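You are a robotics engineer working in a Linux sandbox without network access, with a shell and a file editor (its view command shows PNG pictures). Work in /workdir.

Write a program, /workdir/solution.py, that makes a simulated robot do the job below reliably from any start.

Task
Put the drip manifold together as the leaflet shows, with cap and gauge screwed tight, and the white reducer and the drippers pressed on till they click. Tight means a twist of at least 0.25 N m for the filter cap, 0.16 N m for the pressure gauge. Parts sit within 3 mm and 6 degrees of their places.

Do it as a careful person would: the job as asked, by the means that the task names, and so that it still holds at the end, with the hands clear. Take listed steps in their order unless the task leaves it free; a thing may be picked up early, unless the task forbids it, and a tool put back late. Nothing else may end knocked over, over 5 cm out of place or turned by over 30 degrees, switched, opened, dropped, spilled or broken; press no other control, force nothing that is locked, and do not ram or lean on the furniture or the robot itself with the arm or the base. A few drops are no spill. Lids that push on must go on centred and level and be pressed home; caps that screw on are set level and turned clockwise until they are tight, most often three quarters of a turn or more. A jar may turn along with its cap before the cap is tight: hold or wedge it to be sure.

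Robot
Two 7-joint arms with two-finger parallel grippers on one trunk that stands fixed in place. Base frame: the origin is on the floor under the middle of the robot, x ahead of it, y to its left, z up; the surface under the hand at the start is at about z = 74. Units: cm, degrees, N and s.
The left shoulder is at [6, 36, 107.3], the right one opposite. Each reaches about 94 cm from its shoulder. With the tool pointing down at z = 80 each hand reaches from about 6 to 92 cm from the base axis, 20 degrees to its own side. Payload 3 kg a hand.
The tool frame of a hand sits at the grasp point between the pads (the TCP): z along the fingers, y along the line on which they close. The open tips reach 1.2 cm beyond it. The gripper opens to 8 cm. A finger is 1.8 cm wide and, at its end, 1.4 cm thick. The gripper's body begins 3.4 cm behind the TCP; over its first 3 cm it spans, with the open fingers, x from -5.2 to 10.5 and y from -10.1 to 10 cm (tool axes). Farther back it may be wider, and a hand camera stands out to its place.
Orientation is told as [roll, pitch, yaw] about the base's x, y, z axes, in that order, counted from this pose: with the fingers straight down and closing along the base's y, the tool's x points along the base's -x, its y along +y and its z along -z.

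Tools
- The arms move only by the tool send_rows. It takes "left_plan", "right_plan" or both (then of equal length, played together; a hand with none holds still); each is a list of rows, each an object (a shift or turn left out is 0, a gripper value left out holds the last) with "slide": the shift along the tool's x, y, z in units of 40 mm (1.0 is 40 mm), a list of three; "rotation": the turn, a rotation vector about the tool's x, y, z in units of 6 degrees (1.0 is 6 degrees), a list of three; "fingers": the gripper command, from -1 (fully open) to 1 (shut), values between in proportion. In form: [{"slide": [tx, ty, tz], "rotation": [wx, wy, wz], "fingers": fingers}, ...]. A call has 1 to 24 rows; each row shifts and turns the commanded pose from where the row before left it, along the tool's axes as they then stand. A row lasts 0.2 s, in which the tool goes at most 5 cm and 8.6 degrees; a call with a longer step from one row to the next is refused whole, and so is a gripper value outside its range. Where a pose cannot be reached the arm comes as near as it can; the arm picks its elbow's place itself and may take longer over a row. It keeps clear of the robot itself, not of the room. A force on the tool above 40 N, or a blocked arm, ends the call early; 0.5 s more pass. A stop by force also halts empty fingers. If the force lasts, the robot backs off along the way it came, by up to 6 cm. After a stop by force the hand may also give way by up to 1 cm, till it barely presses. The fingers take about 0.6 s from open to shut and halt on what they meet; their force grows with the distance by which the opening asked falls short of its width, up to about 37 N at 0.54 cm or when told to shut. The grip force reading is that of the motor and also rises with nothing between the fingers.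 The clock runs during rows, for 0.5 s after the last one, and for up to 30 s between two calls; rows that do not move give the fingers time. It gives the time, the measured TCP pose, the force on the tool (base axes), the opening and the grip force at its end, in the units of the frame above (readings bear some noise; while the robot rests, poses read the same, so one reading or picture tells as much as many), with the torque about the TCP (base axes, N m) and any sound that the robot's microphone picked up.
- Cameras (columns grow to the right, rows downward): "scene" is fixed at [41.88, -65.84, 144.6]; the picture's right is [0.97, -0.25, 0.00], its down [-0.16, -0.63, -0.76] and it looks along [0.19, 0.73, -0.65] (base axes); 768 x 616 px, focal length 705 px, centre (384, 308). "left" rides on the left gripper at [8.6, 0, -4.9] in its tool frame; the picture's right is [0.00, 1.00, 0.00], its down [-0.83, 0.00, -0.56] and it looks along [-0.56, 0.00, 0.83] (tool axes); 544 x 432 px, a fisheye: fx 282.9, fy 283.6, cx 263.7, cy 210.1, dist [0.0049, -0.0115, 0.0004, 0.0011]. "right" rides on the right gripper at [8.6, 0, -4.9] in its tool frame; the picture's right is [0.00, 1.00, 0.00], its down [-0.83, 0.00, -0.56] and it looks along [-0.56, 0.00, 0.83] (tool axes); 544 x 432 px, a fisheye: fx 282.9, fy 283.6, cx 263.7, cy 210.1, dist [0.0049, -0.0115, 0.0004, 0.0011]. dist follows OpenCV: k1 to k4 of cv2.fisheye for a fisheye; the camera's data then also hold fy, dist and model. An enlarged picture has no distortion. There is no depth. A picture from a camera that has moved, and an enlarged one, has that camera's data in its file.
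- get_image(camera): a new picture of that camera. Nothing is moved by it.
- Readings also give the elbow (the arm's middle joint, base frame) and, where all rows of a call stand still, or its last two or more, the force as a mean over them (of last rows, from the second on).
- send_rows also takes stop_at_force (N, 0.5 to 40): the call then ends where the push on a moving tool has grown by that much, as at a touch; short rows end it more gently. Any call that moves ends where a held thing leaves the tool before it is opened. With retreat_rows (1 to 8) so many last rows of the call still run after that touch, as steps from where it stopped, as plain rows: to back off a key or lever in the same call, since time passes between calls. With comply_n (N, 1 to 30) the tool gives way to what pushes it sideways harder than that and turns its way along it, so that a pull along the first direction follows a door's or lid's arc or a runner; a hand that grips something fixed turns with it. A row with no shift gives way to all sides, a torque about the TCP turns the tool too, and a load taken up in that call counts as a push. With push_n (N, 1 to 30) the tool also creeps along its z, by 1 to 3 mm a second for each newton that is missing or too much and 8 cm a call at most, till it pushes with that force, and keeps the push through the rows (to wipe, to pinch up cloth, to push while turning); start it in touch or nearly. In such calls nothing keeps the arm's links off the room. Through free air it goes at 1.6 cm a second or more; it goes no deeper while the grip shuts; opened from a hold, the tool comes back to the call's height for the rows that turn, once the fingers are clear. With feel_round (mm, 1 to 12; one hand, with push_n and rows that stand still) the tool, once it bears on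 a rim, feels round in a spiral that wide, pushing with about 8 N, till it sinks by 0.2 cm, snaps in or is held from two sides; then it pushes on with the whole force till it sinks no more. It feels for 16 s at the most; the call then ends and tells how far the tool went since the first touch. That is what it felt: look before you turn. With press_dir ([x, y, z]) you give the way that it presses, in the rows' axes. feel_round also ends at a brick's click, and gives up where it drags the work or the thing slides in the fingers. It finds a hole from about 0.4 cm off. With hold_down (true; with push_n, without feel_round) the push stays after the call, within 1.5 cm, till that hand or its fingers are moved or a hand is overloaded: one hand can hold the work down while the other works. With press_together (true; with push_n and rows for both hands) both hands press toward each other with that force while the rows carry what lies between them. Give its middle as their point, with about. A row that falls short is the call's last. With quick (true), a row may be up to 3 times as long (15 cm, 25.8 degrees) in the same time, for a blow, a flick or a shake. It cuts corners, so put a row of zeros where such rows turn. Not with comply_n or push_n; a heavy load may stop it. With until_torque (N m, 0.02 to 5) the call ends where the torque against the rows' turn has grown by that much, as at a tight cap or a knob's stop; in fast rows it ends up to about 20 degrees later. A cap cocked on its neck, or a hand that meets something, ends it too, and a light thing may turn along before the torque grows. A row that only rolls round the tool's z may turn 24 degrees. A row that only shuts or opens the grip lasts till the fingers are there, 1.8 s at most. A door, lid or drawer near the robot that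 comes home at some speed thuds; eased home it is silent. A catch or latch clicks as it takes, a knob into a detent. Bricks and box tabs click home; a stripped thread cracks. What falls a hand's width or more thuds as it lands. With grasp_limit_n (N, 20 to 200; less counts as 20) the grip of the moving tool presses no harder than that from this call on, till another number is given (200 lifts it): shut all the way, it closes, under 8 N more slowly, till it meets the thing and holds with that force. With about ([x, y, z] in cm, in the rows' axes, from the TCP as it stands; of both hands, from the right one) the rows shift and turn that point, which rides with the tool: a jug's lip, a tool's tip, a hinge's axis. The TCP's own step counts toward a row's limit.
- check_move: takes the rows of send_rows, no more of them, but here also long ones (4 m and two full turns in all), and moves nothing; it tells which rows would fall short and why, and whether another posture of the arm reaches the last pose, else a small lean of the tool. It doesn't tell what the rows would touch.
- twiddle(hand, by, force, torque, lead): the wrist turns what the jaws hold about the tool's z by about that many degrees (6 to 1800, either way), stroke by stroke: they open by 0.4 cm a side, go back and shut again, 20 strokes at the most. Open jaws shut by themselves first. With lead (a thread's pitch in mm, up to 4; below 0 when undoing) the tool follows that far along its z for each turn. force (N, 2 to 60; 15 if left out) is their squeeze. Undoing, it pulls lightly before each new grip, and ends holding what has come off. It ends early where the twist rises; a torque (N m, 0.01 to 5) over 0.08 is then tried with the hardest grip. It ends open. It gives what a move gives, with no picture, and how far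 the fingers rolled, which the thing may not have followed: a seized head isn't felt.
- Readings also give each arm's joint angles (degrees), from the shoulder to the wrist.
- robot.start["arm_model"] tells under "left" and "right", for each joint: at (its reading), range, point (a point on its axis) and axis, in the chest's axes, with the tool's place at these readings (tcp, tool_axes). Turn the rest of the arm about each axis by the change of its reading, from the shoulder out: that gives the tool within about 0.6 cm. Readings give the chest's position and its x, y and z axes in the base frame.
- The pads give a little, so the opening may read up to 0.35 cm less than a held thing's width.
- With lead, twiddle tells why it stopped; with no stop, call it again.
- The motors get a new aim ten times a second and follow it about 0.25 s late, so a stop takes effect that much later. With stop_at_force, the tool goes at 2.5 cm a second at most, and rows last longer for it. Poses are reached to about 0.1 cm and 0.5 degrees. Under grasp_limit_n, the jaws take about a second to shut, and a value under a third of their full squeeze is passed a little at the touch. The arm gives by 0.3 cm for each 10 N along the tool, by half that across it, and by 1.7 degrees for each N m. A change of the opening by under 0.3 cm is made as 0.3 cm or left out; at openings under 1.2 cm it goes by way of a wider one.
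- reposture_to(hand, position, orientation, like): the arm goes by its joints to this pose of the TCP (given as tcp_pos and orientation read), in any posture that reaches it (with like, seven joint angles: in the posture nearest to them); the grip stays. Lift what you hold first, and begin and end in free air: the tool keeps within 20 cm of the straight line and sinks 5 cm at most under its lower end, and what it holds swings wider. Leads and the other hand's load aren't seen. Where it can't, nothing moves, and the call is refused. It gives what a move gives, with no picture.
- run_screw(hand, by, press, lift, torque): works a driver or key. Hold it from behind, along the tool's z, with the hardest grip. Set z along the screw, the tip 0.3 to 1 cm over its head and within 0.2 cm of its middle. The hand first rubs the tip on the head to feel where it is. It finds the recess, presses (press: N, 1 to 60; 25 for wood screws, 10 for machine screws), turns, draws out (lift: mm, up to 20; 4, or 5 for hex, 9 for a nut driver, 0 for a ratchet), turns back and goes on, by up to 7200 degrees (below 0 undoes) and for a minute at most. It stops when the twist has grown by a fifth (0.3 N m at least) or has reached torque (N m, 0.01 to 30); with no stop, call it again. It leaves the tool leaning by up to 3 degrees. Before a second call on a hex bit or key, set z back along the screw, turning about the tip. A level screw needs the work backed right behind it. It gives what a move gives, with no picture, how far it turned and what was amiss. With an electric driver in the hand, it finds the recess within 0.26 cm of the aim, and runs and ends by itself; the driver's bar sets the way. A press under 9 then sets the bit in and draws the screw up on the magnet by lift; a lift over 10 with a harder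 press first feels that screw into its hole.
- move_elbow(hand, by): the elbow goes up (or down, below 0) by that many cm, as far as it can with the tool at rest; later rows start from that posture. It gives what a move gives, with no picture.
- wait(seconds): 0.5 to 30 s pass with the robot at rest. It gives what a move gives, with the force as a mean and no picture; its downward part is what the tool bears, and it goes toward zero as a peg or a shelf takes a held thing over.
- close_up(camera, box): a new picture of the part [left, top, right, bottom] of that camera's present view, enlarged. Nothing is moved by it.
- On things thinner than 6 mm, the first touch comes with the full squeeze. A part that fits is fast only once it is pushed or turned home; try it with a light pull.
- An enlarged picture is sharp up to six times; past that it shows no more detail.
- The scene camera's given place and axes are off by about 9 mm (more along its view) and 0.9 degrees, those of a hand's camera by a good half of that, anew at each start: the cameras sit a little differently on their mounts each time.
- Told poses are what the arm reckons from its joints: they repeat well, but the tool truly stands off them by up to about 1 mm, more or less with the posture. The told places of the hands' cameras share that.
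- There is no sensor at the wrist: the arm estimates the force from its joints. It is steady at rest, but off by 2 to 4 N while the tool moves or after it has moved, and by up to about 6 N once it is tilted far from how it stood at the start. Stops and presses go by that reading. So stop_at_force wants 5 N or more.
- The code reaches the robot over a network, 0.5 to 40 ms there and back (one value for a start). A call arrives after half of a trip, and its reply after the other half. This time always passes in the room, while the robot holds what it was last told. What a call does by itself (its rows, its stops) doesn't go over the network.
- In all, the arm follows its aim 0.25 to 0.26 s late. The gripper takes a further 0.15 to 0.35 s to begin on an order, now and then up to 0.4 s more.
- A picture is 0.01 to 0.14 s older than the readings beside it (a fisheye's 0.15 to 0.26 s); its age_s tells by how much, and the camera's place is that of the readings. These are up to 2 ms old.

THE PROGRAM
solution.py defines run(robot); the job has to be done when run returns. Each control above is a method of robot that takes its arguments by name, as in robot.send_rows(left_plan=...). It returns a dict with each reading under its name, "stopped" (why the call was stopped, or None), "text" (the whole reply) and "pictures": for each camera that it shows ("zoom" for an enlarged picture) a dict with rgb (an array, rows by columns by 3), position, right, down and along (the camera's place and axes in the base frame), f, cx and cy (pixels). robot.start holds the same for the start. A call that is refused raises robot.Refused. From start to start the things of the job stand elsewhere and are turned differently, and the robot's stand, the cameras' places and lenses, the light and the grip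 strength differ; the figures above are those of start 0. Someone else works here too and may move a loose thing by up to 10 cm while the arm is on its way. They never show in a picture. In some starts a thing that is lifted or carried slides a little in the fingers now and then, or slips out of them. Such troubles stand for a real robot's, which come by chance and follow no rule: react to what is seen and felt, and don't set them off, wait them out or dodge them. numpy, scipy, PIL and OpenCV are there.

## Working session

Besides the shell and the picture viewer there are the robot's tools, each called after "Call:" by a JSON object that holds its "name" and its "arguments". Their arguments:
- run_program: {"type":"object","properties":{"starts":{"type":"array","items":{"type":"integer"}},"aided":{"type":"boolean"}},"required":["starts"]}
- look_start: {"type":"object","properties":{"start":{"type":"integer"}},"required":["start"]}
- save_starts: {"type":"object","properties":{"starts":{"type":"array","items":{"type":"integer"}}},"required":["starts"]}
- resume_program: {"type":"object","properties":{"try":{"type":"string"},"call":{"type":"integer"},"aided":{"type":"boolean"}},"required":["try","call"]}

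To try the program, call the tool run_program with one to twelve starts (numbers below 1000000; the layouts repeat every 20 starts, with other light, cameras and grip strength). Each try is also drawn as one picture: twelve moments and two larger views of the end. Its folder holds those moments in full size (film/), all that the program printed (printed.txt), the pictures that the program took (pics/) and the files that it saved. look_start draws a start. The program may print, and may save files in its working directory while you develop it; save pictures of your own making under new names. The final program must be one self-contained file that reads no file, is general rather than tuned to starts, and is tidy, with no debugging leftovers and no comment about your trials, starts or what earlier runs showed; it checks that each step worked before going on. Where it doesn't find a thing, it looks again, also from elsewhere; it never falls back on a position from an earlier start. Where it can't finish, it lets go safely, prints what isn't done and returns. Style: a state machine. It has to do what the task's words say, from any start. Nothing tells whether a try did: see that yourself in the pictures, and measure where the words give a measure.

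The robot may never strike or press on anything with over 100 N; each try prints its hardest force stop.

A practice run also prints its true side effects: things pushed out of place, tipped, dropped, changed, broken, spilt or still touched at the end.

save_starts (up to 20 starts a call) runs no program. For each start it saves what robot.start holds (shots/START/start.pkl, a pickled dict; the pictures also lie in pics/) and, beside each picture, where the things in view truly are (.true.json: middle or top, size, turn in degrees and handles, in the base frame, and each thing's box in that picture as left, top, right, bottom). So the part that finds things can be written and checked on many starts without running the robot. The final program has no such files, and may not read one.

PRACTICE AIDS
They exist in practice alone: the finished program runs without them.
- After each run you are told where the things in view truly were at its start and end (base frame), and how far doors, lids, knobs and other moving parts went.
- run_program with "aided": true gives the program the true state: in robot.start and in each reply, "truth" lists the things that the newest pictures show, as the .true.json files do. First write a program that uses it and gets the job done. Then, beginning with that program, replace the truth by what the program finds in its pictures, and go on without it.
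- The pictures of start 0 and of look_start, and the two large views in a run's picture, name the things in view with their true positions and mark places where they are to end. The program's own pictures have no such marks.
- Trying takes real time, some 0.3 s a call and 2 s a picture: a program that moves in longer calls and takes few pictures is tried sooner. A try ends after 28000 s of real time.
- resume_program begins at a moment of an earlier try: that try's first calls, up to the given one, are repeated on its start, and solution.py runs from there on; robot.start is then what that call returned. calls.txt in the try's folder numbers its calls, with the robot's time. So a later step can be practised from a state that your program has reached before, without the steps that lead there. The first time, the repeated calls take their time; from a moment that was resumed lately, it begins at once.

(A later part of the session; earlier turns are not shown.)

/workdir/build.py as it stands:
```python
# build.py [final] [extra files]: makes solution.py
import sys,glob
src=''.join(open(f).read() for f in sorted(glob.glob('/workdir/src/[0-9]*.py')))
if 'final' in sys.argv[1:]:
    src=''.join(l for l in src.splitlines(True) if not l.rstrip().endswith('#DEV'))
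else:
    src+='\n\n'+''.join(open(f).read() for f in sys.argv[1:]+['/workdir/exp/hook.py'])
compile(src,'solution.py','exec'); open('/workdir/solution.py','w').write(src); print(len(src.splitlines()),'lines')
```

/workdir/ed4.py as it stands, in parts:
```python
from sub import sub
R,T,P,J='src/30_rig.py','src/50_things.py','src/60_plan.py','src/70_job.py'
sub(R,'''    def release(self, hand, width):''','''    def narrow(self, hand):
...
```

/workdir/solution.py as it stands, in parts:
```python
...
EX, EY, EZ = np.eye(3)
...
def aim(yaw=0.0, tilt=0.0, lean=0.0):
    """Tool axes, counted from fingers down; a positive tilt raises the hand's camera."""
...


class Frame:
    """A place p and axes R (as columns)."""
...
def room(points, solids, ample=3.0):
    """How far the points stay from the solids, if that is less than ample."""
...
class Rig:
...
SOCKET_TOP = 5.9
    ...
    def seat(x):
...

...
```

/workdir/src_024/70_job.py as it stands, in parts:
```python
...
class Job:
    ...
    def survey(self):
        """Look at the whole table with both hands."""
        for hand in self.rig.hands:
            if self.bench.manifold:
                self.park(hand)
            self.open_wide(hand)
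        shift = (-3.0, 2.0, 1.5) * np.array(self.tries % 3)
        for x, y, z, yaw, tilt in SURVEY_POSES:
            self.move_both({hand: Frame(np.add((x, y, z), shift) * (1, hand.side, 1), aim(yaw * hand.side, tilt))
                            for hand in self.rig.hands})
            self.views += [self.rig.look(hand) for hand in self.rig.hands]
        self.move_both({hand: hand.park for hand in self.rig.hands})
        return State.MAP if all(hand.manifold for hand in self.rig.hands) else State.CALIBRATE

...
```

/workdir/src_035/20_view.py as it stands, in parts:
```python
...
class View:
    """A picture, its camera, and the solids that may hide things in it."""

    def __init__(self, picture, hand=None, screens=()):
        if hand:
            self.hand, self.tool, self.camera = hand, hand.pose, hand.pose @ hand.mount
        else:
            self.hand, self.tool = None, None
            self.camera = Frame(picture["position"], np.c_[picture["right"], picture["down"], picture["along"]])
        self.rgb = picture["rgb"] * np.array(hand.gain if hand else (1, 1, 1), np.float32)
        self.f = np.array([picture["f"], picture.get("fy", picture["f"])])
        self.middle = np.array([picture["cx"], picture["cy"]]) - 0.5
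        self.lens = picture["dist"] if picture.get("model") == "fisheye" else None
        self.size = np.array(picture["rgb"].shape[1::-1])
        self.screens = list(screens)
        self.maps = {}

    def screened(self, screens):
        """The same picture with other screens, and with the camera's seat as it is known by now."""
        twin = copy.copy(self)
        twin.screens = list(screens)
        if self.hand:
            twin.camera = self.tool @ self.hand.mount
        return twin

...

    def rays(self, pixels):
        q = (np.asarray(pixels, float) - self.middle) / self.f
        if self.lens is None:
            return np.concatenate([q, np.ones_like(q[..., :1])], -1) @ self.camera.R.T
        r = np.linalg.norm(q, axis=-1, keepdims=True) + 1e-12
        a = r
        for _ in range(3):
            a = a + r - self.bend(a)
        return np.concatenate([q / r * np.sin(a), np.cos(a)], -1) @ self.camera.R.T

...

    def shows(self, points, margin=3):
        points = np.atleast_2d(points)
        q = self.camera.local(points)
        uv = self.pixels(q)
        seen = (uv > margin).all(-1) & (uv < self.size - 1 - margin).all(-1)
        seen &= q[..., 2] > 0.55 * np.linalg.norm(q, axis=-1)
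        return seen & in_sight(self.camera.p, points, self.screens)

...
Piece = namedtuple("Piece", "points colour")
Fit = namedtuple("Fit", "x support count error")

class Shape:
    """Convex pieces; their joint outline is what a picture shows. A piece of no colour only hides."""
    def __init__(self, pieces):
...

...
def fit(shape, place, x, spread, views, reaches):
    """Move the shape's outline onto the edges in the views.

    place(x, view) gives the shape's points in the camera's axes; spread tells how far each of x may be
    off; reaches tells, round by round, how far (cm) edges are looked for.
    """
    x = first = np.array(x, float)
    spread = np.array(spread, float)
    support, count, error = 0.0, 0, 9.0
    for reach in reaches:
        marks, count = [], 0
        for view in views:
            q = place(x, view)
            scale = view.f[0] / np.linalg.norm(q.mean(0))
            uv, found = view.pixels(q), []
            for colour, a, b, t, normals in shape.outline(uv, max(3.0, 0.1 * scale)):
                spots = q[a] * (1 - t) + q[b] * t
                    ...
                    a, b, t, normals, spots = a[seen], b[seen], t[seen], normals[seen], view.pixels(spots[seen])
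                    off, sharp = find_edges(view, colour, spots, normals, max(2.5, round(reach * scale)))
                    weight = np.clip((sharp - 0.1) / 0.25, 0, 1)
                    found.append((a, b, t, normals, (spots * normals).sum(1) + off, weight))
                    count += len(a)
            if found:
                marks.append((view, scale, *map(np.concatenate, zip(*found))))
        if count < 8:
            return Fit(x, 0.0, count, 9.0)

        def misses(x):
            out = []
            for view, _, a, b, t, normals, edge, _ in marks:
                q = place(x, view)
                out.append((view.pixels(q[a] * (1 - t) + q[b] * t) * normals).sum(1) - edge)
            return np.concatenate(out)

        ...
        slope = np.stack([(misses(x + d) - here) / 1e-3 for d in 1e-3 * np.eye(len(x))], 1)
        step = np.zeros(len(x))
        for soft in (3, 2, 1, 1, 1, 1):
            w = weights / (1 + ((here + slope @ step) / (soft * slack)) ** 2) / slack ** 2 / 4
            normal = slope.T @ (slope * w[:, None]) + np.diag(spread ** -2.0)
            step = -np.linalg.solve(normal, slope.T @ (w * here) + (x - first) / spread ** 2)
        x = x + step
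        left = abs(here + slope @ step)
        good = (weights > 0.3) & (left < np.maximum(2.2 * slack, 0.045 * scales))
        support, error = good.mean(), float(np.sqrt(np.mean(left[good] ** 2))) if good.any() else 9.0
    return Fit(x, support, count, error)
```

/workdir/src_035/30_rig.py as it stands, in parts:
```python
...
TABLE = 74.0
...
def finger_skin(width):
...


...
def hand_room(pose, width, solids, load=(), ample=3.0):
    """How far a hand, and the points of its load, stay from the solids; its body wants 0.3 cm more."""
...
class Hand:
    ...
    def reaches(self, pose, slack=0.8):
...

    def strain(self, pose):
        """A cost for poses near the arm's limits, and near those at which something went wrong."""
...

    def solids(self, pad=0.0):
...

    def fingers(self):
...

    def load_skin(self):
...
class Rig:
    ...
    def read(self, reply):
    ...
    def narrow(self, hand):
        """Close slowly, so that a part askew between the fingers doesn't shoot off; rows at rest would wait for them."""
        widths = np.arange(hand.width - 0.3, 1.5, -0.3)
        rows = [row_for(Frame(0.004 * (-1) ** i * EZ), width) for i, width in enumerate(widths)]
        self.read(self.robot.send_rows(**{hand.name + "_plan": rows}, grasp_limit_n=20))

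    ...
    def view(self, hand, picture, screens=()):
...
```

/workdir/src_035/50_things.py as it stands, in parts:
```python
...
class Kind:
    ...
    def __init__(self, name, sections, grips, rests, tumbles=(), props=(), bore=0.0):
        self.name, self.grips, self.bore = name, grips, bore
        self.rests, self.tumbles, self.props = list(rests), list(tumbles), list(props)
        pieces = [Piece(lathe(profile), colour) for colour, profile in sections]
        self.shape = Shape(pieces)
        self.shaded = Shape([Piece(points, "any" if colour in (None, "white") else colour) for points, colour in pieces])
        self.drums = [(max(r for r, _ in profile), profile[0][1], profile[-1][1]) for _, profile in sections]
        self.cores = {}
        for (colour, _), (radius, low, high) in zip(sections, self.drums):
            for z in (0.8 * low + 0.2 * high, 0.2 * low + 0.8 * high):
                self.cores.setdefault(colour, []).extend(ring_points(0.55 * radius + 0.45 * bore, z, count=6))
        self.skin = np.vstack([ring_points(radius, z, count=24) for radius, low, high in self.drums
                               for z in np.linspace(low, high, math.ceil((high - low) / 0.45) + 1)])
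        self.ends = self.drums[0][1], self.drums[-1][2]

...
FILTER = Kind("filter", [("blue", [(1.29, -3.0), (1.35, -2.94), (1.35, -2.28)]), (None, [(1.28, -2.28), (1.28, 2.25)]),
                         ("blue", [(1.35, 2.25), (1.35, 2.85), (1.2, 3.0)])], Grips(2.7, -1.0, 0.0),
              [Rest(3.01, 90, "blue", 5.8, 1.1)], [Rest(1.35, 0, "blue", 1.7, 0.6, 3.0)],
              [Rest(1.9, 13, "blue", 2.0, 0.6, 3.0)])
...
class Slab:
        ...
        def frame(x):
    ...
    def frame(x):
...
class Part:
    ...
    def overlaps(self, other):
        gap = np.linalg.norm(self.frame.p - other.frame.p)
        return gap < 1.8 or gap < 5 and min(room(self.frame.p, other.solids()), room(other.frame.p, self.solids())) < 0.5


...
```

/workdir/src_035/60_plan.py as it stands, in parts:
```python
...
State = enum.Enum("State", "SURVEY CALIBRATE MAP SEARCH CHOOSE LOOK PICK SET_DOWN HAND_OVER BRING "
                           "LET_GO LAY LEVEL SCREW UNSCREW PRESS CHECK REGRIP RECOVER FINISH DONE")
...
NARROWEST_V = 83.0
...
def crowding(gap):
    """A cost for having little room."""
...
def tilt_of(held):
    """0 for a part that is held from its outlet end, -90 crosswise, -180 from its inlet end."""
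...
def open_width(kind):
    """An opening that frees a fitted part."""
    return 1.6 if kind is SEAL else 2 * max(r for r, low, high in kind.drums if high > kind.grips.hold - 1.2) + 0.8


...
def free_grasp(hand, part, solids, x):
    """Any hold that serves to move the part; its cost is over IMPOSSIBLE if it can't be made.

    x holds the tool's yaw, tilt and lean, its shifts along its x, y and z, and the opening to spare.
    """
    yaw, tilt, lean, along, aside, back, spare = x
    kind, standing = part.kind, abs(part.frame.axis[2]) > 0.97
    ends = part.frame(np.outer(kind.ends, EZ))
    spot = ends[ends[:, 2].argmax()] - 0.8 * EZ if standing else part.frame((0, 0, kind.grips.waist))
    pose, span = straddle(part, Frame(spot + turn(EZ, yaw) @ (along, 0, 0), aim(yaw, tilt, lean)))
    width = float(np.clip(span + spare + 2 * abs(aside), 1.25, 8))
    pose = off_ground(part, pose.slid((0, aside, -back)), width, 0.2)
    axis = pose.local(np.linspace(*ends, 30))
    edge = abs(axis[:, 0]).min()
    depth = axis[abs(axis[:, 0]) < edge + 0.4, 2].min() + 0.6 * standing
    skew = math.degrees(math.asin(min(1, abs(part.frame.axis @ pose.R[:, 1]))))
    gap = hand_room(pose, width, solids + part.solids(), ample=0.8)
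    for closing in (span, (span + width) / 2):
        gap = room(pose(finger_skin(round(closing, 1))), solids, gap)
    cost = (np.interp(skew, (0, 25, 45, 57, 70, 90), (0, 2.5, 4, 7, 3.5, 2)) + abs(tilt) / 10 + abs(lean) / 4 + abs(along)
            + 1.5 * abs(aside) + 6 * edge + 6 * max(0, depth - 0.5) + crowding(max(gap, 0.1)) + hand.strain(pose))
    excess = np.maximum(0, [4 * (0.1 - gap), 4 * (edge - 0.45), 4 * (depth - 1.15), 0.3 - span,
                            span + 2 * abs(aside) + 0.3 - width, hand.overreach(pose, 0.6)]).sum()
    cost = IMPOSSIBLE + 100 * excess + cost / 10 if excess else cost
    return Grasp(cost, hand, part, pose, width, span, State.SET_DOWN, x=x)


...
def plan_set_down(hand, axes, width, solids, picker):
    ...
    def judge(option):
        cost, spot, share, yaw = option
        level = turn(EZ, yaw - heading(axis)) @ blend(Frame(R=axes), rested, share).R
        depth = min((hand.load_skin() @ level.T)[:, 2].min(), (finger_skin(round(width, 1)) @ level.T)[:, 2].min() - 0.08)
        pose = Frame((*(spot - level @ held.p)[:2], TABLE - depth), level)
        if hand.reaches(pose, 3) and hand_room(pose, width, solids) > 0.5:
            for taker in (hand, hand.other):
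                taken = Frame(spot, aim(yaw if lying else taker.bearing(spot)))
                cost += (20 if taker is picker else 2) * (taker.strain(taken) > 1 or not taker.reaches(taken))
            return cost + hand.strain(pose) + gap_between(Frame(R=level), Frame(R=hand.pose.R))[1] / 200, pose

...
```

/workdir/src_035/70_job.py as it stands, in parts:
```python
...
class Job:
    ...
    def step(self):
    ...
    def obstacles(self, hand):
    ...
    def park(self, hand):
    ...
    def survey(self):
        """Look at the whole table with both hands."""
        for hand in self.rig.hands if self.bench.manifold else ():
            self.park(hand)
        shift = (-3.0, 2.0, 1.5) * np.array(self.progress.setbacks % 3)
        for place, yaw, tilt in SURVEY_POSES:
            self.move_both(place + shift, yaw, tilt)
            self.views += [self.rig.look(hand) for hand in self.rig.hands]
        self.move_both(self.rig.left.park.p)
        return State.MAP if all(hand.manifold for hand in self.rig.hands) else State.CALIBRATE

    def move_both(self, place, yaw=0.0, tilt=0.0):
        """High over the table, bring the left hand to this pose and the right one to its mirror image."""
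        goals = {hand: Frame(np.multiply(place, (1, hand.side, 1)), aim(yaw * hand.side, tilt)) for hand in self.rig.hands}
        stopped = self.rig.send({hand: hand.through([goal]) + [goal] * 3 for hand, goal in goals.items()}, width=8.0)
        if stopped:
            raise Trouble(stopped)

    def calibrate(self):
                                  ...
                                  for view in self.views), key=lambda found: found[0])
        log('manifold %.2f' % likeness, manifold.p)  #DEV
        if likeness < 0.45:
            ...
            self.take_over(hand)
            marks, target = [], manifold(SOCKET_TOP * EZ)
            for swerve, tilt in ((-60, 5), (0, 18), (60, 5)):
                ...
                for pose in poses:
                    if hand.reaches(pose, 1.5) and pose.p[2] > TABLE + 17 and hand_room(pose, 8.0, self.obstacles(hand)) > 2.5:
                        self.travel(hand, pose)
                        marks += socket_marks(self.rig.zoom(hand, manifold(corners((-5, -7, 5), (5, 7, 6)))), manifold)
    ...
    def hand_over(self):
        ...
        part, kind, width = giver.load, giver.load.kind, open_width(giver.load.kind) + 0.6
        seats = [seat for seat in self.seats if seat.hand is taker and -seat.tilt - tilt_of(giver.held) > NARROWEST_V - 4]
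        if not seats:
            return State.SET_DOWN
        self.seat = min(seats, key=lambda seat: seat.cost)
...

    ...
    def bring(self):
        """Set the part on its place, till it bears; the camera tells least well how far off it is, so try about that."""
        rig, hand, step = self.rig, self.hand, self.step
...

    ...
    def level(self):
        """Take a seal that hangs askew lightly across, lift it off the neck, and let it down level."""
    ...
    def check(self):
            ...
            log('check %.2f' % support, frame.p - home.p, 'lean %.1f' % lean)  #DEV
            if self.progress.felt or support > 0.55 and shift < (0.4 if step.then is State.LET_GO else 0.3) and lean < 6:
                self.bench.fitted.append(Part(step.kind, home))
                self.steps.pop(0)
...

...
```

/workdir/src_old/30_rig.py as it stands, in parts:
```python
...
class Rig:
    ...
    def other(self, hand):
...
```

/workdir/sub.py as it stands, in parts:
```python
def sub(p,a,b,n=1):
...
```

```bash
cd /workdir && export OMP_NUM_THREADS=1 && python3 - <<'E'
from sub import sub
V='src/20_view.py'
s=open(V).read()
a=s.index("    def rays(self, pixels):"); b=s.index("    def shows(self")
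open(V,'w').write(s[:a]+s[b:])
sub(V,'''    def __init__(self, picture, hand=None, screens=()):
        if hand:
            self.hand, self.tool, self.camera = hand, hand.pose, hand.pose @ hand.mount
        else:
            self.hand, self.tool = None, None
            self.camera = Frame(picture["position"], np.c_[picture["right"], picture["down"], picture["along"]])
        self.rgb = picture["rgb"] * np.array(hand.gain if hand else (1, 1, 1), np.float32)
''','''    def __init__(self, picture, hand, screens=()):
        self.hand, self.tool, self.camera = hand, hand.pose, hand.pose @ hand.mount
        self.rgb = picture["rgb"] * np.array(hand.gain, np.float32)
''')
sub(V,'''        twin.screens = list(screens)
        if self.hand:
            twin.camera = self.tool @ self.hand.mount
''','''        twin.screens, twin.camera = list(screens), self.tool @ self.hand.mount
''')
sub(V,'"""A picture, its camera, and the solids that may hide things in it."""','"""A picture from a hand\'s camera, and the solids that may hide things in it."""')
sub(V,'"x support count error"','"x support count"')
sub(V,"support, count, error = 0.0, 0, 9.0","support, count = 0.0, 0")
sub(V,"return Fit(x, 0.0, count, 9.0)","return Fit(x, 0.0, count)")
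sub(V,'''        good = (weights > 0.3) & (left < np.maximum(2.2 * slack, 0.045 * scales))
        support, error = good.mean(), float(np.sqrt(np.mean(left[good] ** 2))) if good.any() else 9.0
    return Fit(x, support, count, error)''','''        support = np.mean((weights > 0.3) & (left < np.maximum(2.2 * slack, 0.045 * scales)))
    return Fit(x, support, count)''')
sub('src/30_rig.py','"""Close slowly, so that a part askew between the fingers doesn\'t shoot off; rows at rest would wait for them."""',
 '''"""Close slowly, so that a part askew between the fingers doesn't shoot off.

        The rows shift by a hair, as a row at rest would wait for the fingers.
        """''')
T='src/50_things.py'
sub(T,'''        self.shaded = Shape([Piece(points, "any" if colour in (None, "white") else colour) for points, colour in pieces])
''','''        self.shaded = Shape([Piece(points, "any" if colour in (None, "white") else colour)
                             for points, colour in pieces])
''')
sub(T,'''        return gap < 1.8 or gap < 5 and min(room(self.frame.p, other.solids()), room(other.frame.p, self.solids())) < 0.5
''','''        return gap < 1.8 or gap < 5 and any(room(a.frame.p, b.solids()) < 0.5 for a, b in ((self, other), (other, self)))
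'''.replace("gap < 5 and any(room(a.frame.p, b.solids()) < 0.5 for a, b in ((self, other), (other, self)))","gap < 5 and (room(self.frame.p, other.solids()) < 0.5\n                                         or room(other.frame.p, self.solids()) < 0.5)"))
P='src/60_plan.py'
sub(P,'''    cost = (np.interp(skew, (0, 25, 45, 57, 70, 90), (0, 2.5, 4, 7, 3.5, 2)) + abs(tilt) / 10 + abs(lean) / 4 + abs(along)
            + 1.5 * abs(aside) + 6 * edge + 6 * max(0, depth - 0.5) + crowding(max(gap, 0.1)) + hand.strain(pose))
''','''    cost = np.interp(skew, (0, 25, 45, 57, 70, 90), (0, 2.5, 4, 7, 3.5, 2)) + abs(tilt) / 10 + abs(lean) / 4
    cost += abs(along) + 1.5 * abs(aside) + 6 * edge + 6 * max(0, depth - 0.5)
    cost += crowding(max(gap, 0.1)) + hand.strain(pose)
''')
sub(P,'''        depth = min((hand.load_skin() @ level.T)[:, 2].min(), (finger_skin(round(width, 1)) @ level.T)[:, 2].min() - 0.08)
''','''        depth = min((hand.load_skin() @ level[2]).min(), (finger_skin(round(width, 1)) @ level[2]).min() - 0.08)
''')
sub(P,"max(r for r, low, high in kind.drums","max(r for r, _, high in kind.drums")
J='src/70_job.py'
sub(J,'''        goals = {hand: Frame(np.multiply(place, (1, hand.side, 1)), aim(yaw * hand.side, tilt)) for hand in self.rig.hands}
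''','''        goals = {hand: Frame(np.multiply(place, (1, hand.side, 1)), aim(yaw * hand.side, tilt))
                 for hand in self.rig.hands}
''')
sub(J,'''                    if hand.reaches(pose, 1.5) and pose.p[2] > TABLE + 17 and hand_room(pose, 8.0, self.obstacles(hand)) > 2.5:
''','''                    if hand.reaches(pose, 1.5) and pose.p[2] > TABLE + 17 and hand_room(pose, 8.0, solids) > 2.5:
''')
sub(J,"marks, target = [], manifold(SOCKET_TOP * EZ)","marks, target, solids = [], manifold(SOCKET_TOP * EZ), self.obstacles(hand)")
sub(J,'''        seats = [seat for seat in self.seats if seat.hand is taker and -seat.tilt - tilt_of(giver.held) > NARROWEST_V - 4]
''','''        seats = [seat for seat in self.seats
                 if seat.hand is taker and -seat.tilt - tilt_of(giver.held) > NARROWEST_V - 4]
''')
sub(J,'"""Set the part on its place, till it bears; the camera tells least well how far off it is, so try about that."""',
 '"""Set the part on its place, till it bears; if it meets a rim, try a little along the camera\'s view."""')
sub(J,'''            if self.progress.felt or support > 0.55 and shift < (0.4 if step.then is State.LET_GO else 0.3) and lean < 6:
''','''            seen = support > 0.55 and shift < (0.4 if step.kind is FILTER else 0.3) and lean < 6
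            if seen or self.progress.felt:
''')
sub(J,'''        for hand in self.rig.hands if self.bench.manifold else ():
            self.park(hand)
''','''        if self.bench.manifold:
            for hand in self.rig.hands:
                self.park(hand)
''')
E
python3 build.py final; awk 'length>120' solution.py; cat mock.py | head -60
```

```text
2001 lines
"""Kinematic mock: runs the state machine with perception stubbed by the truth. usage: mock.py [-v] [-d p] starts"""
import dev, time, sys, random, traceback
from dev import *
G=dev.__dict__
class Refused(Exception): pass
class Mock:
    Refused=Refused
    def __init__(s,start,drop=0.0,seed=0):
        s.b,s.H=bench_for(start); s.st=pickle.load(open(f'/workdir/shots/{start}/start.pkl','rb')); s.start=s.st
        s.parts=[Part(p.kind,p.frame) for p in s.b.loose]; s.b.loose=s.parts
        s.t=0; s.mz=0; s.calls=0; s.pics=0; s.drop=drop; s.rnd=random.Random(seed+start); s.notes=Counter(); s.turned={}; s.done={}
        s.h={}
        for n,sd in (('left',1),('right',-1)):
            h=Hand(n,sd); h.pose=Frame(s.st[n+'_tcp_pos'],Rotation.from_euler('xyz',s.st[n+'_orientation'],degrees=True).as_matrix()@FINGERS_DOWN); s.h[n]=h
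        s.h['left'].other,s.h['right'].other=s.h['right'],s.h['left']; s.state=''
    def reply(s,stopped=None,heard=None):
        r=dict(stopped=stopped,heard=heard,time=s.t); s.calls+=1
        for n,h in s.h.items():
            r[n+'_tcp_pos']=h.pose.p.tolist(); r[n+'_orientation']=Rotation.from_matrix(h.pose.R@FINGERS_DOWN.T).as_euler('xyz',degrees=True).tolist()
            r[n+'_grip_width']=h.width; r[n+'_force']=[0,0,0]; r[n+'_moment']=[0,0,s.mz]; r[n+'_joint angles']=[0,10,0,100,0,50,0]
        return r
    def note(s,x):
        s.notes[s.state+':'+x]+=1; log('   MOCK',x)
    def step_of(s,p):
        for st in STEPS:
            if st.kind is p.kind and np.linalg.norm((p.frame.p-s.b.manifold(st.place))[:2])<0.5 and p.frame.axis[2]>0.9 and p.frame.p[2]-s.b.manifold(st.place)[2]<st.entry+0.3: return st
    def fingers(s,h,w):
        if w<0.1:
            if h.load: return
            best=None
            for p in s.parts:
                q=h.pose.local(p.frame(p.kind.skin)); m=(abs(q[:,0])<0.95)&(q[:,2]<1.2)&(q[:,2]>-2)&(abs(q[:,1])<h.width/2+0.2)
                if m.any() and (best is None or np.ptp(q[m,1])>best[0]): best=(np.ptp(q[m,1]),p,np.ptp(q[m,1]))
            if best:
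                _,p,sp=best; h.load=p; h.held=h.pose.inverse()@p.frame; h.width=max(sp,0.63) if p.kind is not SEAL else 2.3 if sp>3 else 0.63
                if p.kind is SEAL and sp>3: h.held.p[2]=1.08
            else: h.width=0
        else:
            p=h.load; h.width=w; h.load=None
            if p and h.other.load is not p:
                st=s.step_of(p)
                if st:
                    if st.then in (State.LAY,State.LET_GO): p.frame=Frame(s.b.manifold(st.place)); s.done[p]=st
                else: s.settle(p)
    def settle(s,p):
        ax=p.frame.axis; rise=math.degrees(math.asin(np.clip(ax[2],-1,1)))
        rests=[r for r in p.kind.rests+p.kind.tumbles if not (p.kind is SEAL and r.height>1)]
        r=min(rests,key=lambda r:abs(r.rise-rise)); fall=p.frame.p[2]-TABLE-r.height
        if fall>0.6 or abs(r.rise-rise)>12: s.note('%s released %.1f up, %d deg off'%(p.kind.name,fall,abs(r.rise-rise)))
        p.frame=Frame((*p.frame.p[:2],TABLE+r.height),turn(EZ,heading(ax))@turn(EY,90-r.rise))
    def fall(s,h):
        p=h.load; h.load=None; h.width=0; s.note('DROP '+p.kind.name)
        r=s.rnd.choice([r for r in p.kind.rests+p.kind.tumbles if not (p.kind is SEAL and r.height>1)])
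        for _ in range(999):
            p.frame=Frame((*(p.frame.p[:2]*0+h.pose.p[:2]+[s.rnd.gauss(0,8),s.rnd.gauss(0,8)]),TABLE+r.height),turn(EZ,s.rnd.uniform(0,360))@turn(EY,90-r.rise))
            if room(p.frame(p.kind.skin),s.b.solids(p))>0.02: break
    def send_rows(s,left_plan=None,right_plan=None,stop_at_force=None,until_torque=None,grasp_limit_n=None):
        plans={n:p for n,p in (('left',left_plan),('right',right_plan)) if p}; N=len(next(iter(plans.values()))); assert 1<=N<=24
        heard=None; s.t+=0.5; s.mz=0
        for i in range(N):
```

```bash
cd /workdir && export OMP_NUM_THREADS=1 && python3 build.py && (timeout 500 python3 mock.py 0 2 7 2>&1 | tail -8 | cut -c1-220) ; python3 t36.py CAP 2>&1 | tail -3 | cut -c1-200; python3 build.py final
```

```text
2068 lines
0 done 11 robot 902 calls 407 pics 93 cpu 65 fil:Bl1 sea:Sl0 sea:Bl0 cap:Bl2/t0n29 <the cap resists with 0.45 N m> gau:Bl4/t0n10 <the gauge resists with 0.45 N m> red:Sl1 red:Hr0 red:Hr1 red:Hl1 gre:Sr4 gre:Hl3 gre:Sr5 g
2 done 11 robot 912 calls 412 pics 96 cpu 52 fil:Bl1 sea:Sl0 sea:Bl0 cap:Bl2/t0n29 <the cap resists with 0.45 N m> gau:Bl4/t0n11 <the gauge resists with 0.45 N m> red:Hr0 red:Hl9/t-8n1 red:Sr6 red:Hl2 gre:Sl2 gre:Hl1 gre
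7 done 11 robot 932 calls 413 pics 93 cpu 54 red:Sr5 fil:Bl1 sea:Sl0 sea:Bl0 cap:Bl7/t-16n28 <the cap resists with 0.45 N m> gau:Bl4/t0n11 <the gauge resists with 0.45 N m> red:Hl1 red:Hl2 red:Hl1 gre:Hr9/t-16n1 gre:Sr3 
    n=4; tiles=tiles[-12:]; tiles+= [np.zeros_like(tiles[0])]*(-len(tiles)%n)
                                                   ~~~~~^^^
IndexError: list index out of range
2001 lines
```

Call:
{"name": "run_program", "arguments": {"starts": [400,401,402,403]}}

```text
start 400: the program ran to its end; ended at 1142 s after 594 calls; force stops 0; side effects: none; picture: runs/036_start400/film.png
truly, at the start (base frame, cm): mesh filter middle [77.0, 27.6, 77.0], turned -164.0 degrees; rubber seal middle [63.0, 37.2, 76.2], turned -90.0 degrees; filter cap middle [65.3, 5.8, 75.9], turned -45.0 degrees; pressure gauge middle [59.9, 18.5, 75.6], turned -138.0 degrees; pressure reducer middle [50.8, 41.8, 75.5], turned -111.0 degrees; dripper middle [72.3, -31.8, 75.0], turned -36.0 degrees; dripper middle [56.6, -9.3, 75.0], turned 48.0 degrees; dripper middle [76.0, -17.9, 75.0], turned 52.0 degrees; dripper middle [76.6, -22.6, 75.0], turned -125.0 degrees; dripper middle [68.1, -8.1, 75.0], turned -122.0 degrees; dripper middle [63.7, -10.8, 75.0], turned -42.0 degrees
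truly, at the end (base frame, cm): rubber seal middle [74.0, 17.0, 80.6], turned -131.0 degrees; filter cap middle [74.0, 17.0, 82.8], turned -157.0 degrees; pressure gauge middle [74.0, 10.8, 81.0], turned 177.0 degrees; pressure reducer middle [74.0, 23.0, 82.5], turned -136.0 degrees; dripper middle [76.2, 5.4, 80.6], turned -24.0 degrees; dripper middle [71.8, 1.2, 80.6], turned 31.0 degrees; dripper middle [71.8, 5.4, 80.6], turned -50.0 degrees; dripper middle [76.2, -3.0, 80.6], turned 50.0 degrees; dripper middle [71.8, -3.0, 80.6], turned -90.0 degrees; dripper middle [76.2, 1.2, 80.6], turned -39.0 degrees
the cap resists with 0.68 N m
the gauge resists with 0.34 N m
trouble in PICK: the green dripper slipped out of the fingers
trouble in PICK: the fingers missed the green dripper
The manifold is put together.

start 401: the program ran to its end; ended at 1012 s after 534 calls; force stops 0; side effects: none; picture: runs/036_start401/film.png
truly, at the start (base frame, cm): mesh filter middle [78.6, 23.1, 77.0], turned 140.0 degrees; rubber seal middle [58.0, 37.2, 76.2], turned -90.0 degrees; filter cap middle [67.4, 40.5, 75.9], turned 146.0 degrees; pressure gauge middle [50.0, -1.5, 75.6], turned 36.0 degrees; pressure reducer middle [55.8, 18.5, 75.5], turned -153.0 degrees; dripper middle [75.5, 11.8, 75.1], turned 11.0 degrees; dripper middle [62.0, 20.3, 75.0], turned -106.0 degrees; dripper middle [78.0, -13.5, 75.0], turned -38.0 degrees; dripper middle [71.0, -22.9, 75.0], turned -114.0 degrees; dripper middle [58.8, -0.5, 75.0], turned -115.0 degrees; dripper middle [78.4, -33.3, 75.0], turned 162.0 degrees; leaflet middle [92.4, 10.7, 87.3], turned -91.0 degrees
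truly, at the end (base frame, cm): rubber seal middle [69.1, 17.0, 80.6], turned -118.0 degrees; filter cap middle [69.0, 17.0, 82.8], turned -144.0 degrees; pressure gauge middle [69.0, 10.8, 81.0], turned 6.0 degrees; pressure reducer middle [69.0, 23.0, 82.5], turned -136.0 degrees; dripper middle [71.2, 5.4, 80.6], turned -23.0 degrees; dripper middle [66.8, 1.2, 80.6], turned 59.0 degrees; dripper middle [71.2, -3.0, 80.6], turned 50.0 degrees; dripper middle [66.8, 5.4, 80.6], turned 62.0 degrees; dripper middle [71.2, 1.2, 80.6], turned -48.0 degrees; dripper middle [66.8, -3.0, 80.6], turned 52.0 degrees
the cap resists with 0.34 N m
the gauge resists with 0.24 N m
trouble in PICK: the fingers missed the green dripper
The manifold is put together.

start 402: the program ran to its end; ended at 999 s after 529 calls; force stops 0; side effects: none; picture: runs/036_start402/film.png
truly, at the start (base frame, cm): mesh filter middle [75.0, 27.0, 77.0], turned 78.0 degrees; rubber seal middle [58.0, 17.2, 76.2], turned -90.0 degrees; filter cap middle [69.8, 14.0, 75.9], turned 72.0 degrees; pressure gauge middle [69.2, 28.9, 75.6], turned 11.0 degrees; pressure reducer middle [48.2, 5.6, 75.5], turned -138.0 degrees; dripper middle [54.6, -20.2, 75.0], turned 48.0 degrees; dripper middle [63.2, -27.8, 75.0], turned -30.0 degrees; dripper middle [72.0, -32.7, 75.0], turned -151.0 degrees; dripper middle [60.1, -4.2, 75.0], turned -83.0 degrees; dripper middle [50.7, -40.5, 75.0], turned -179.0 degrees; dripper middle [52.4, -33.4, 75.0], turned 145.0 degrees; leaflet middle [89.4, -13.1, 87.3], turned -91.0 degrees
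truly, at the end (base frame, cm): rubber seal middle [69.0, -3.0, 80.6], turned -138.0 degrees; filter cap middle [69.0, -3.0, 82.8], turned 94.0 degrees; pressure gauge middle [69.0, -9.2, 81.0], turned -30.0 degrees; pressure reducer middle [69.0, 3.0, 82.5], turned -143.0 degrees; dripper middle [71.2, -14.6, 80.6], turned 63.0 degrees; dripper middle [66.8, -18.8, 80.6], turned 20.0 degrees; dripper middle [66.8, -14.6, 80.6], turned 80.0 degrees; dripper middle [71.2, -23.0, 80.6], turned 36.0 degrees; dripper middle [66.8, -23.0, 80.6], turned 64.0 degrees; dripper middle [71.2, -18.8, 80.6], turned 29.0 degrees
the cap resists with 0.46 N m
the gauge resists with 0.31 N m
The manifold is put together.

start 403: the program ran to its end; ended at 1012 s after 538 calls; force stops 0; side effects: none; picture: runs/036_start403/film.png
truly, at the start (base frame, cm): mesh filter middle [71.5, 26.7, 77.0], turned 91.0 degrees; rubber seal middle [63.0, 22.2, 76.2], turned -90.0 degrees; filter cap middle [51.6, 8.6, 75.9], turned 155.0 degrees; pressure gauge middle [55.8, 26.9, 75.6], turned -53.0 degrees; pressure reducer middle [83.6, 21.2, 75.5], turned -21.0 degrees; dripper middle [55.9, -4.4, 75.0], turned 6.0 degrees; dripper middle [68.3, -21.8, 75.0], turned 78.0 degrees; dripper middle [81.5, -31.0, 75.0], turned 52.0 degrees; dripper middle [64.2, -24.7, 75.0], turned -83.0 degrees; dripper middle [90.9, -39.6, 75.0], turned -94.0 degrees; dripper middle [59.2, -35.5, 75.0], turned 115.0 degrees
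truly, at the end (base frame, cm): rubber seal middle [74.0, 2.0, 80.6], turned -125.0 degrees; filter cap middle [74.0, 2.0, 82.8], turned -148.0 degrees; pressure gauge middle [74.0, -4.2, 81.0], turned -99.0 degrees; pressure reducer middle [74.0, 8.0, 82.5], turned -32.0 degrees; dripper middle [76.2, -9.6, 80.6], turned 57.0 degrees; dripper middle [71.8, -13.8, 80.6], turned 128.0 degrees; dripper middle [76.2, -18.0, 80.6], turned 40.0 degrees; dripper middle [71.8, -9.6, 80.6], turned 33.0 degrees; dripper middle [71.8, -18.0, 80.6], turned 59.0 degrees; dripper middle [76.2, -13.8, 80.6], turned 60.0 degrees
the cap resists with 0.61 N m
the gauge resists with 0.35 N m
The manifold is put together.
```

View /workdir/runs/036_start400/film.png

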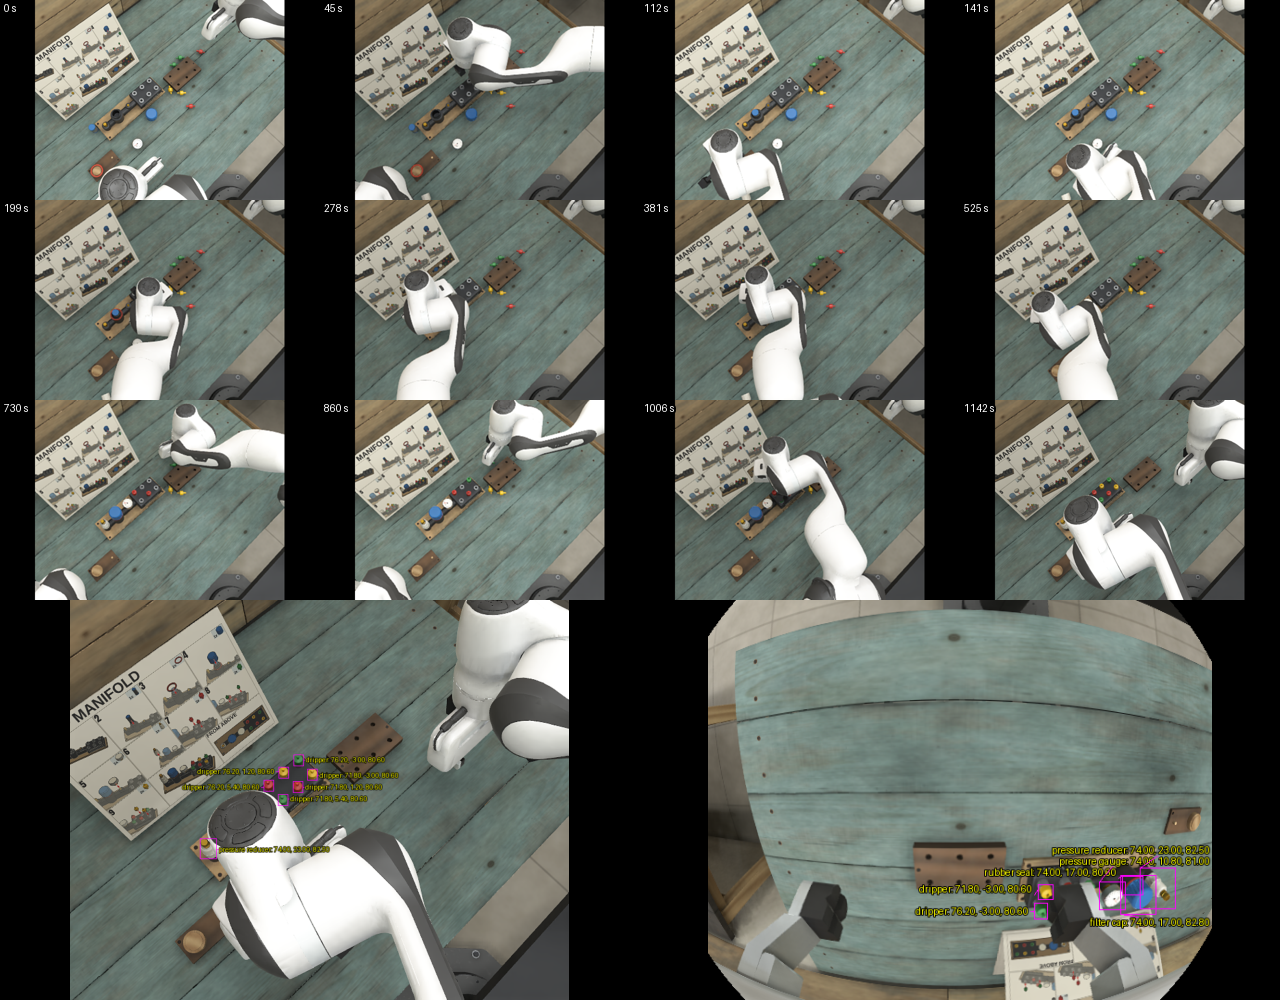

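```bash
cd /workdir && ls runs/036_start400 runs/036_start400/film; ls runs/036_start400/pics | wc -l; head -5 runs/036_start400/calls.txt | cut -c1-250; grep -c "" runs/036_start400/calls.txt; grep -i -c "snap\|click" runs/036_start40*/calls.txt; df -h /workdir | tail -1
```

```text
runs/036_start400:
calls.txt
film
film.png
pics
printed.txt
solution.py

runs/036_start400/film:
00_0s.png
01_45s.png
02_112s.png
03_141s.png
04_199s.png
05_278s.png
06_381s.png
07_525s.png
08_730s.png
09_860s.png
10_1006s.png
11_1142s.png
240
1 2.6 s send_rows
2 2.6 s get_image
3 2.6 s get_image
4 5.5 s send_rows
5 5.6 s get_image
594
runs/036_start400/calls.txt:0
runs/036_start401/calls.txt:0
runs/036_start402/calls.txt:0
runs/036_start403/calls.txt:0
/dev/vda        252G  5.2G   76G   7% /
```

Call:
{"name": "run_program", "arguments": {"starts": [405,407,410,415]}}

```text
start 405: the program ran to its end; ended at 771 s after 356 calls; force stops 0; side effects: none; picture: runs/037_start405/film.png
truly, at the start (base frame, cm): mesh filter middle [81.5, 36.7, 77.0], turned 148.0 degrees; rubber seal middle [68.0, 27.2, 76.2], turned -90.0 degrees; filter cap middle [57.2, 13.1, 75.9], turned -104.0 degrees; pressure gauge middle [70.2, -8.1, 75.6], turned -85.0 degrees; pressure reducer middle [81.8, 18.6, 75.5], turned -113.0 degrees; dripper middle [65.2, -2.4, 75.0], turned -10.0 degrees; dripper middle [51.9, -16.4, 75.0], turned -7.0 degrees; dripper middle [86.4, -12.3, 75.0], turned -175.0 degrees; dripper middle [60.1, 1.6, 75.0], turned 79.0 degrees; dripper middle [64.3, -21.5, 75.0], turned -124.0 degrees; dripper middle [82.3, -20.1, 75.0], turned 44.0 degrees
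truly, at the end (base frame, cm): rubber seal middle [79.0, 7.0, 80.6], turned -54.0 degrees; filter cap middle [79.0, 7.0, 82.8], turned -43.0 degrees; pressure gauge middle [47.4, -5.5, 75.7], turned 67.0 degrees; pressure reducer middle [83.6, 18.5, 75.5], turned -112.0 degrees; dripper middle [65.2, -2.4, 75.0], turned -10.0 degrees; dripper middle [51.9, -16.4, 75.0], turned -7.0 degrees; dripper middle [86.4, -12.3, 75.0], turned -175.0 degrees; dripper middle [60.1, 1.6, 75.0], turned 79.0 degrees; dripper middle [64.3, -21.5, 75.0], turned -124.0 degrees; dripper middle [82.3, -20.1, 75.0], turned 44.0 degrees
the cap resists with 0.32 N m
trouble in LOOK: the gauge is no longer where it was
trouble in PICK: the fingers missed the gauge
trouble in LOOK: the gauge is no longer where it was
trouble in PICK: the gauge slipped out of the fingers
trouble in RECOVER: the gauge slipped out of the fingers
trouble in SEARCH: no gauge is to be found
trouble in SEARCH: no gauge is to be found
Not fitted: gauge, reducer, red dripper, red dripper, green dripper, green dripper, yellow dripper, yellow dripper

start 407: the program ran to its end; ended at 1171 s after 588 calls; force stops 1, the hardest at 40 N; side effects: none; picture: runs/037_start407/film.png
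truly, at the start (base frame, cm): mesh filter middle [54.3, 2.7, 77.0], turned -126.0 degrees; rubber seal middle [58.0, 22.2, 76.2], turned -90.0 degrees; filter cap middle [86.3, 20.2, 75.9], turned 73.0 degrees; pressure gauge middle [68.3, 16.9, 75.6], turned -2.0 degrees; pressure reducer middle [41.7, 25.1, 75.5], turned -91.0 degrees; dripper middle [76.4, -4.9, 75.0], turned 86.0 degrees; dripper middle [45.5, -9.5, 75.0], turned -22.0 degrees; dripper middle [71.8, -38.6, 75.0], turned -22.0 degrees; dripper middle [58.2, -35.1, 75.0], turned -33.0 degrees; dripper middle [74.8, -24.3, 75.0], turned -90.0 degrees; dripper middle [68.0, -23.0, 75.0], turned 45.0 degrees; leaflet middle [91.7, -12.1, 87.3], turned -96.0 degrees
truly, at the end (base frame, cm): rubber seal middle [69.0, 2.0, 80.6], turned -135.0 degrees; filter cap middle [69.0, 2.0, 82.8], turned 132.0 degrees; pressure gauge middle [69.0, -4.2, 81.0], turned -84.0 degrees; pressure reducer middle [69.0, 8.0, 82.5], turned 32.0 degrees; dripper middle [71.2, -9.6, 80.6], turned 87.0 degrees; dripper middle [66.8, -13.8, 80.6], turned 35.0 degrees; dripper middle [71.2, -18.0, 80.6], turned -45.0 degrees; dripper middle [66.8, -9.6, 80.6], turned -179.0 degrees; dripper middle [71.2, -13.8, 80.6], turned -101.0 degrees; dripper middle [66.8, -18.0, 80.6], turned 57.0 degrees
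the cap resists with 0.34 N m
the gauge resists with 0.31 N m
trouble in HAND_OVER: the reducer slipped out of the fingers
trouble in SET_DOWN: the green dripper slipped out of the fingers
The manifold is put together.

start 410: the program ran to its end; ended at 1008 s after 513 calls; force stops 0; side effects: none; picture: runs/037_start410/film.png
truly, at the start (base frame, cm): mesh filter middle [58.3, 2.4, 77.0], turned 87.0 degrees; rubber seal middle [58.0, 37.2, 76.2], turned -90.0 degrees; filter cap middle [45.6, 33.7, 75.9], turned -139.0 degrees; pressure gauge middle [57.7, 21.1, 75.6], turned -39.0 degrees; pressure reducer middle [74.2, 40.6, 75.5], turned -111.0 degrees; dripper middle [49.8, 11.6, 75.0], turned 142.0 degrees; dripper middle [55.2, 10.5, 75.0], turned -5.0 degrees; dripper middle [76.2, 0.0, 75.0], turned 90.0 degrees; dripper middle [67.6, -27.3, 75.0], turned -117.0 degrees; dripper middle [73.4, -10.4, 75.0], turned 139.0 degrees; dripper middle [56.0, -29.4, 75.0], turned -155.0 degrees
truly, at the end (base frame, cm): rubber seal middle [69.0, 17.0, 80.6], turned -154.0 degrees; filter cap middle [69.0, 17.0, 82.8], turned -68.0 degrees; pressure gauge middle [69.0, 10.8, 81.0], turned -86.0 degrees; pressure reducer middle [69.0, 23.0, 82.5], turned -138.0 degrees; dripper middle [71.2, 5.4, 80.6], turned -39.0 degrees; dripper middle [66.8, 1.2, 80.6], turned -33.0 degrees; dripper middle [66.8, 5.4, 80.6], turned 32.0 degrees; dripper middle [71.2, -3.0, 80.6], turned -48.0 degrees; dripper middle [66.8, -3.0, 80.6], turned 34.0 degrees; dripper middle [71.2, 1.2, 80.6], turned -28.0 degrees
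the cap resists with 0.37 N m
the gauge resists with 0.23 N m
The manifold is put together.

start 415: the program ran to its end; ended at 1161 s after 587 calls; force stops 0; side effects: none; picture: runs/037_start415/film.png
truly, at the start (base frame, cm): mesh filter middle [81.3, 28.2, 77.0], turned 34.0 degrees; rubber seal middle [68.0, 22.2, 76.2], turned -90.0 degrees; filter cap middle [82.6, 17.2, 75.9], turned 15.0 degrees; pressure gauge middle [63.0, -1.8, 75.6], turned -130.0 degrees; pressure reducer middle [76.9, 37.7, 75.5], turned 140.0 degrees; dripper middle [77.6, -41.7, 75.0], turned -127.0 degrees; dripper middle [62.1, -8.8, 75.0], turned -12.0 degrees; dripper middle [93.6, -42.4, 75.0], turned 112.0 degrees; dripper middle [66.4, -19.4, 75.0], turned 57.0 degrees; dripper middle [68.8, -36.2, 75.0], turned -27.0 degrees; dripper middle [54.4, -37.4, 75.0], turned -153.0 degrees
truly, at the end (base frame, cm): rubber seal middle [79.0, 2.0, 80.6], turned -51.0 degrees; filter cap middle [79.0, 2.0, 82.8], turned 29.0 degrees; pressure gauge middle [79.0, -4.2, 81.0], turned -12.0 degrees; pressure reducer middle [79.0, 8.0, 82.5], turned -136.0 degrees; dripper middle [76.8, -13.8, 80.6], turned 66.0 degrees; dripper middle [81.2, -9.6, 80.6], turned 54.0 degrees; dripper middle [76.8, -9.6, 80.6], turned 77.0 degrees; dripper middle [81.2, -18.0, 80.6], turned 40.0 degrees; dripper middle [76.8, -18.0, 80.6], turned 52.0 degrees; dripper middle [81.2, -13.8, 80.6], turned 81.0 degrees
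the cap resists with 0.32 N m
the gauge resists with 0.58 N m
The manifold is put together.
```

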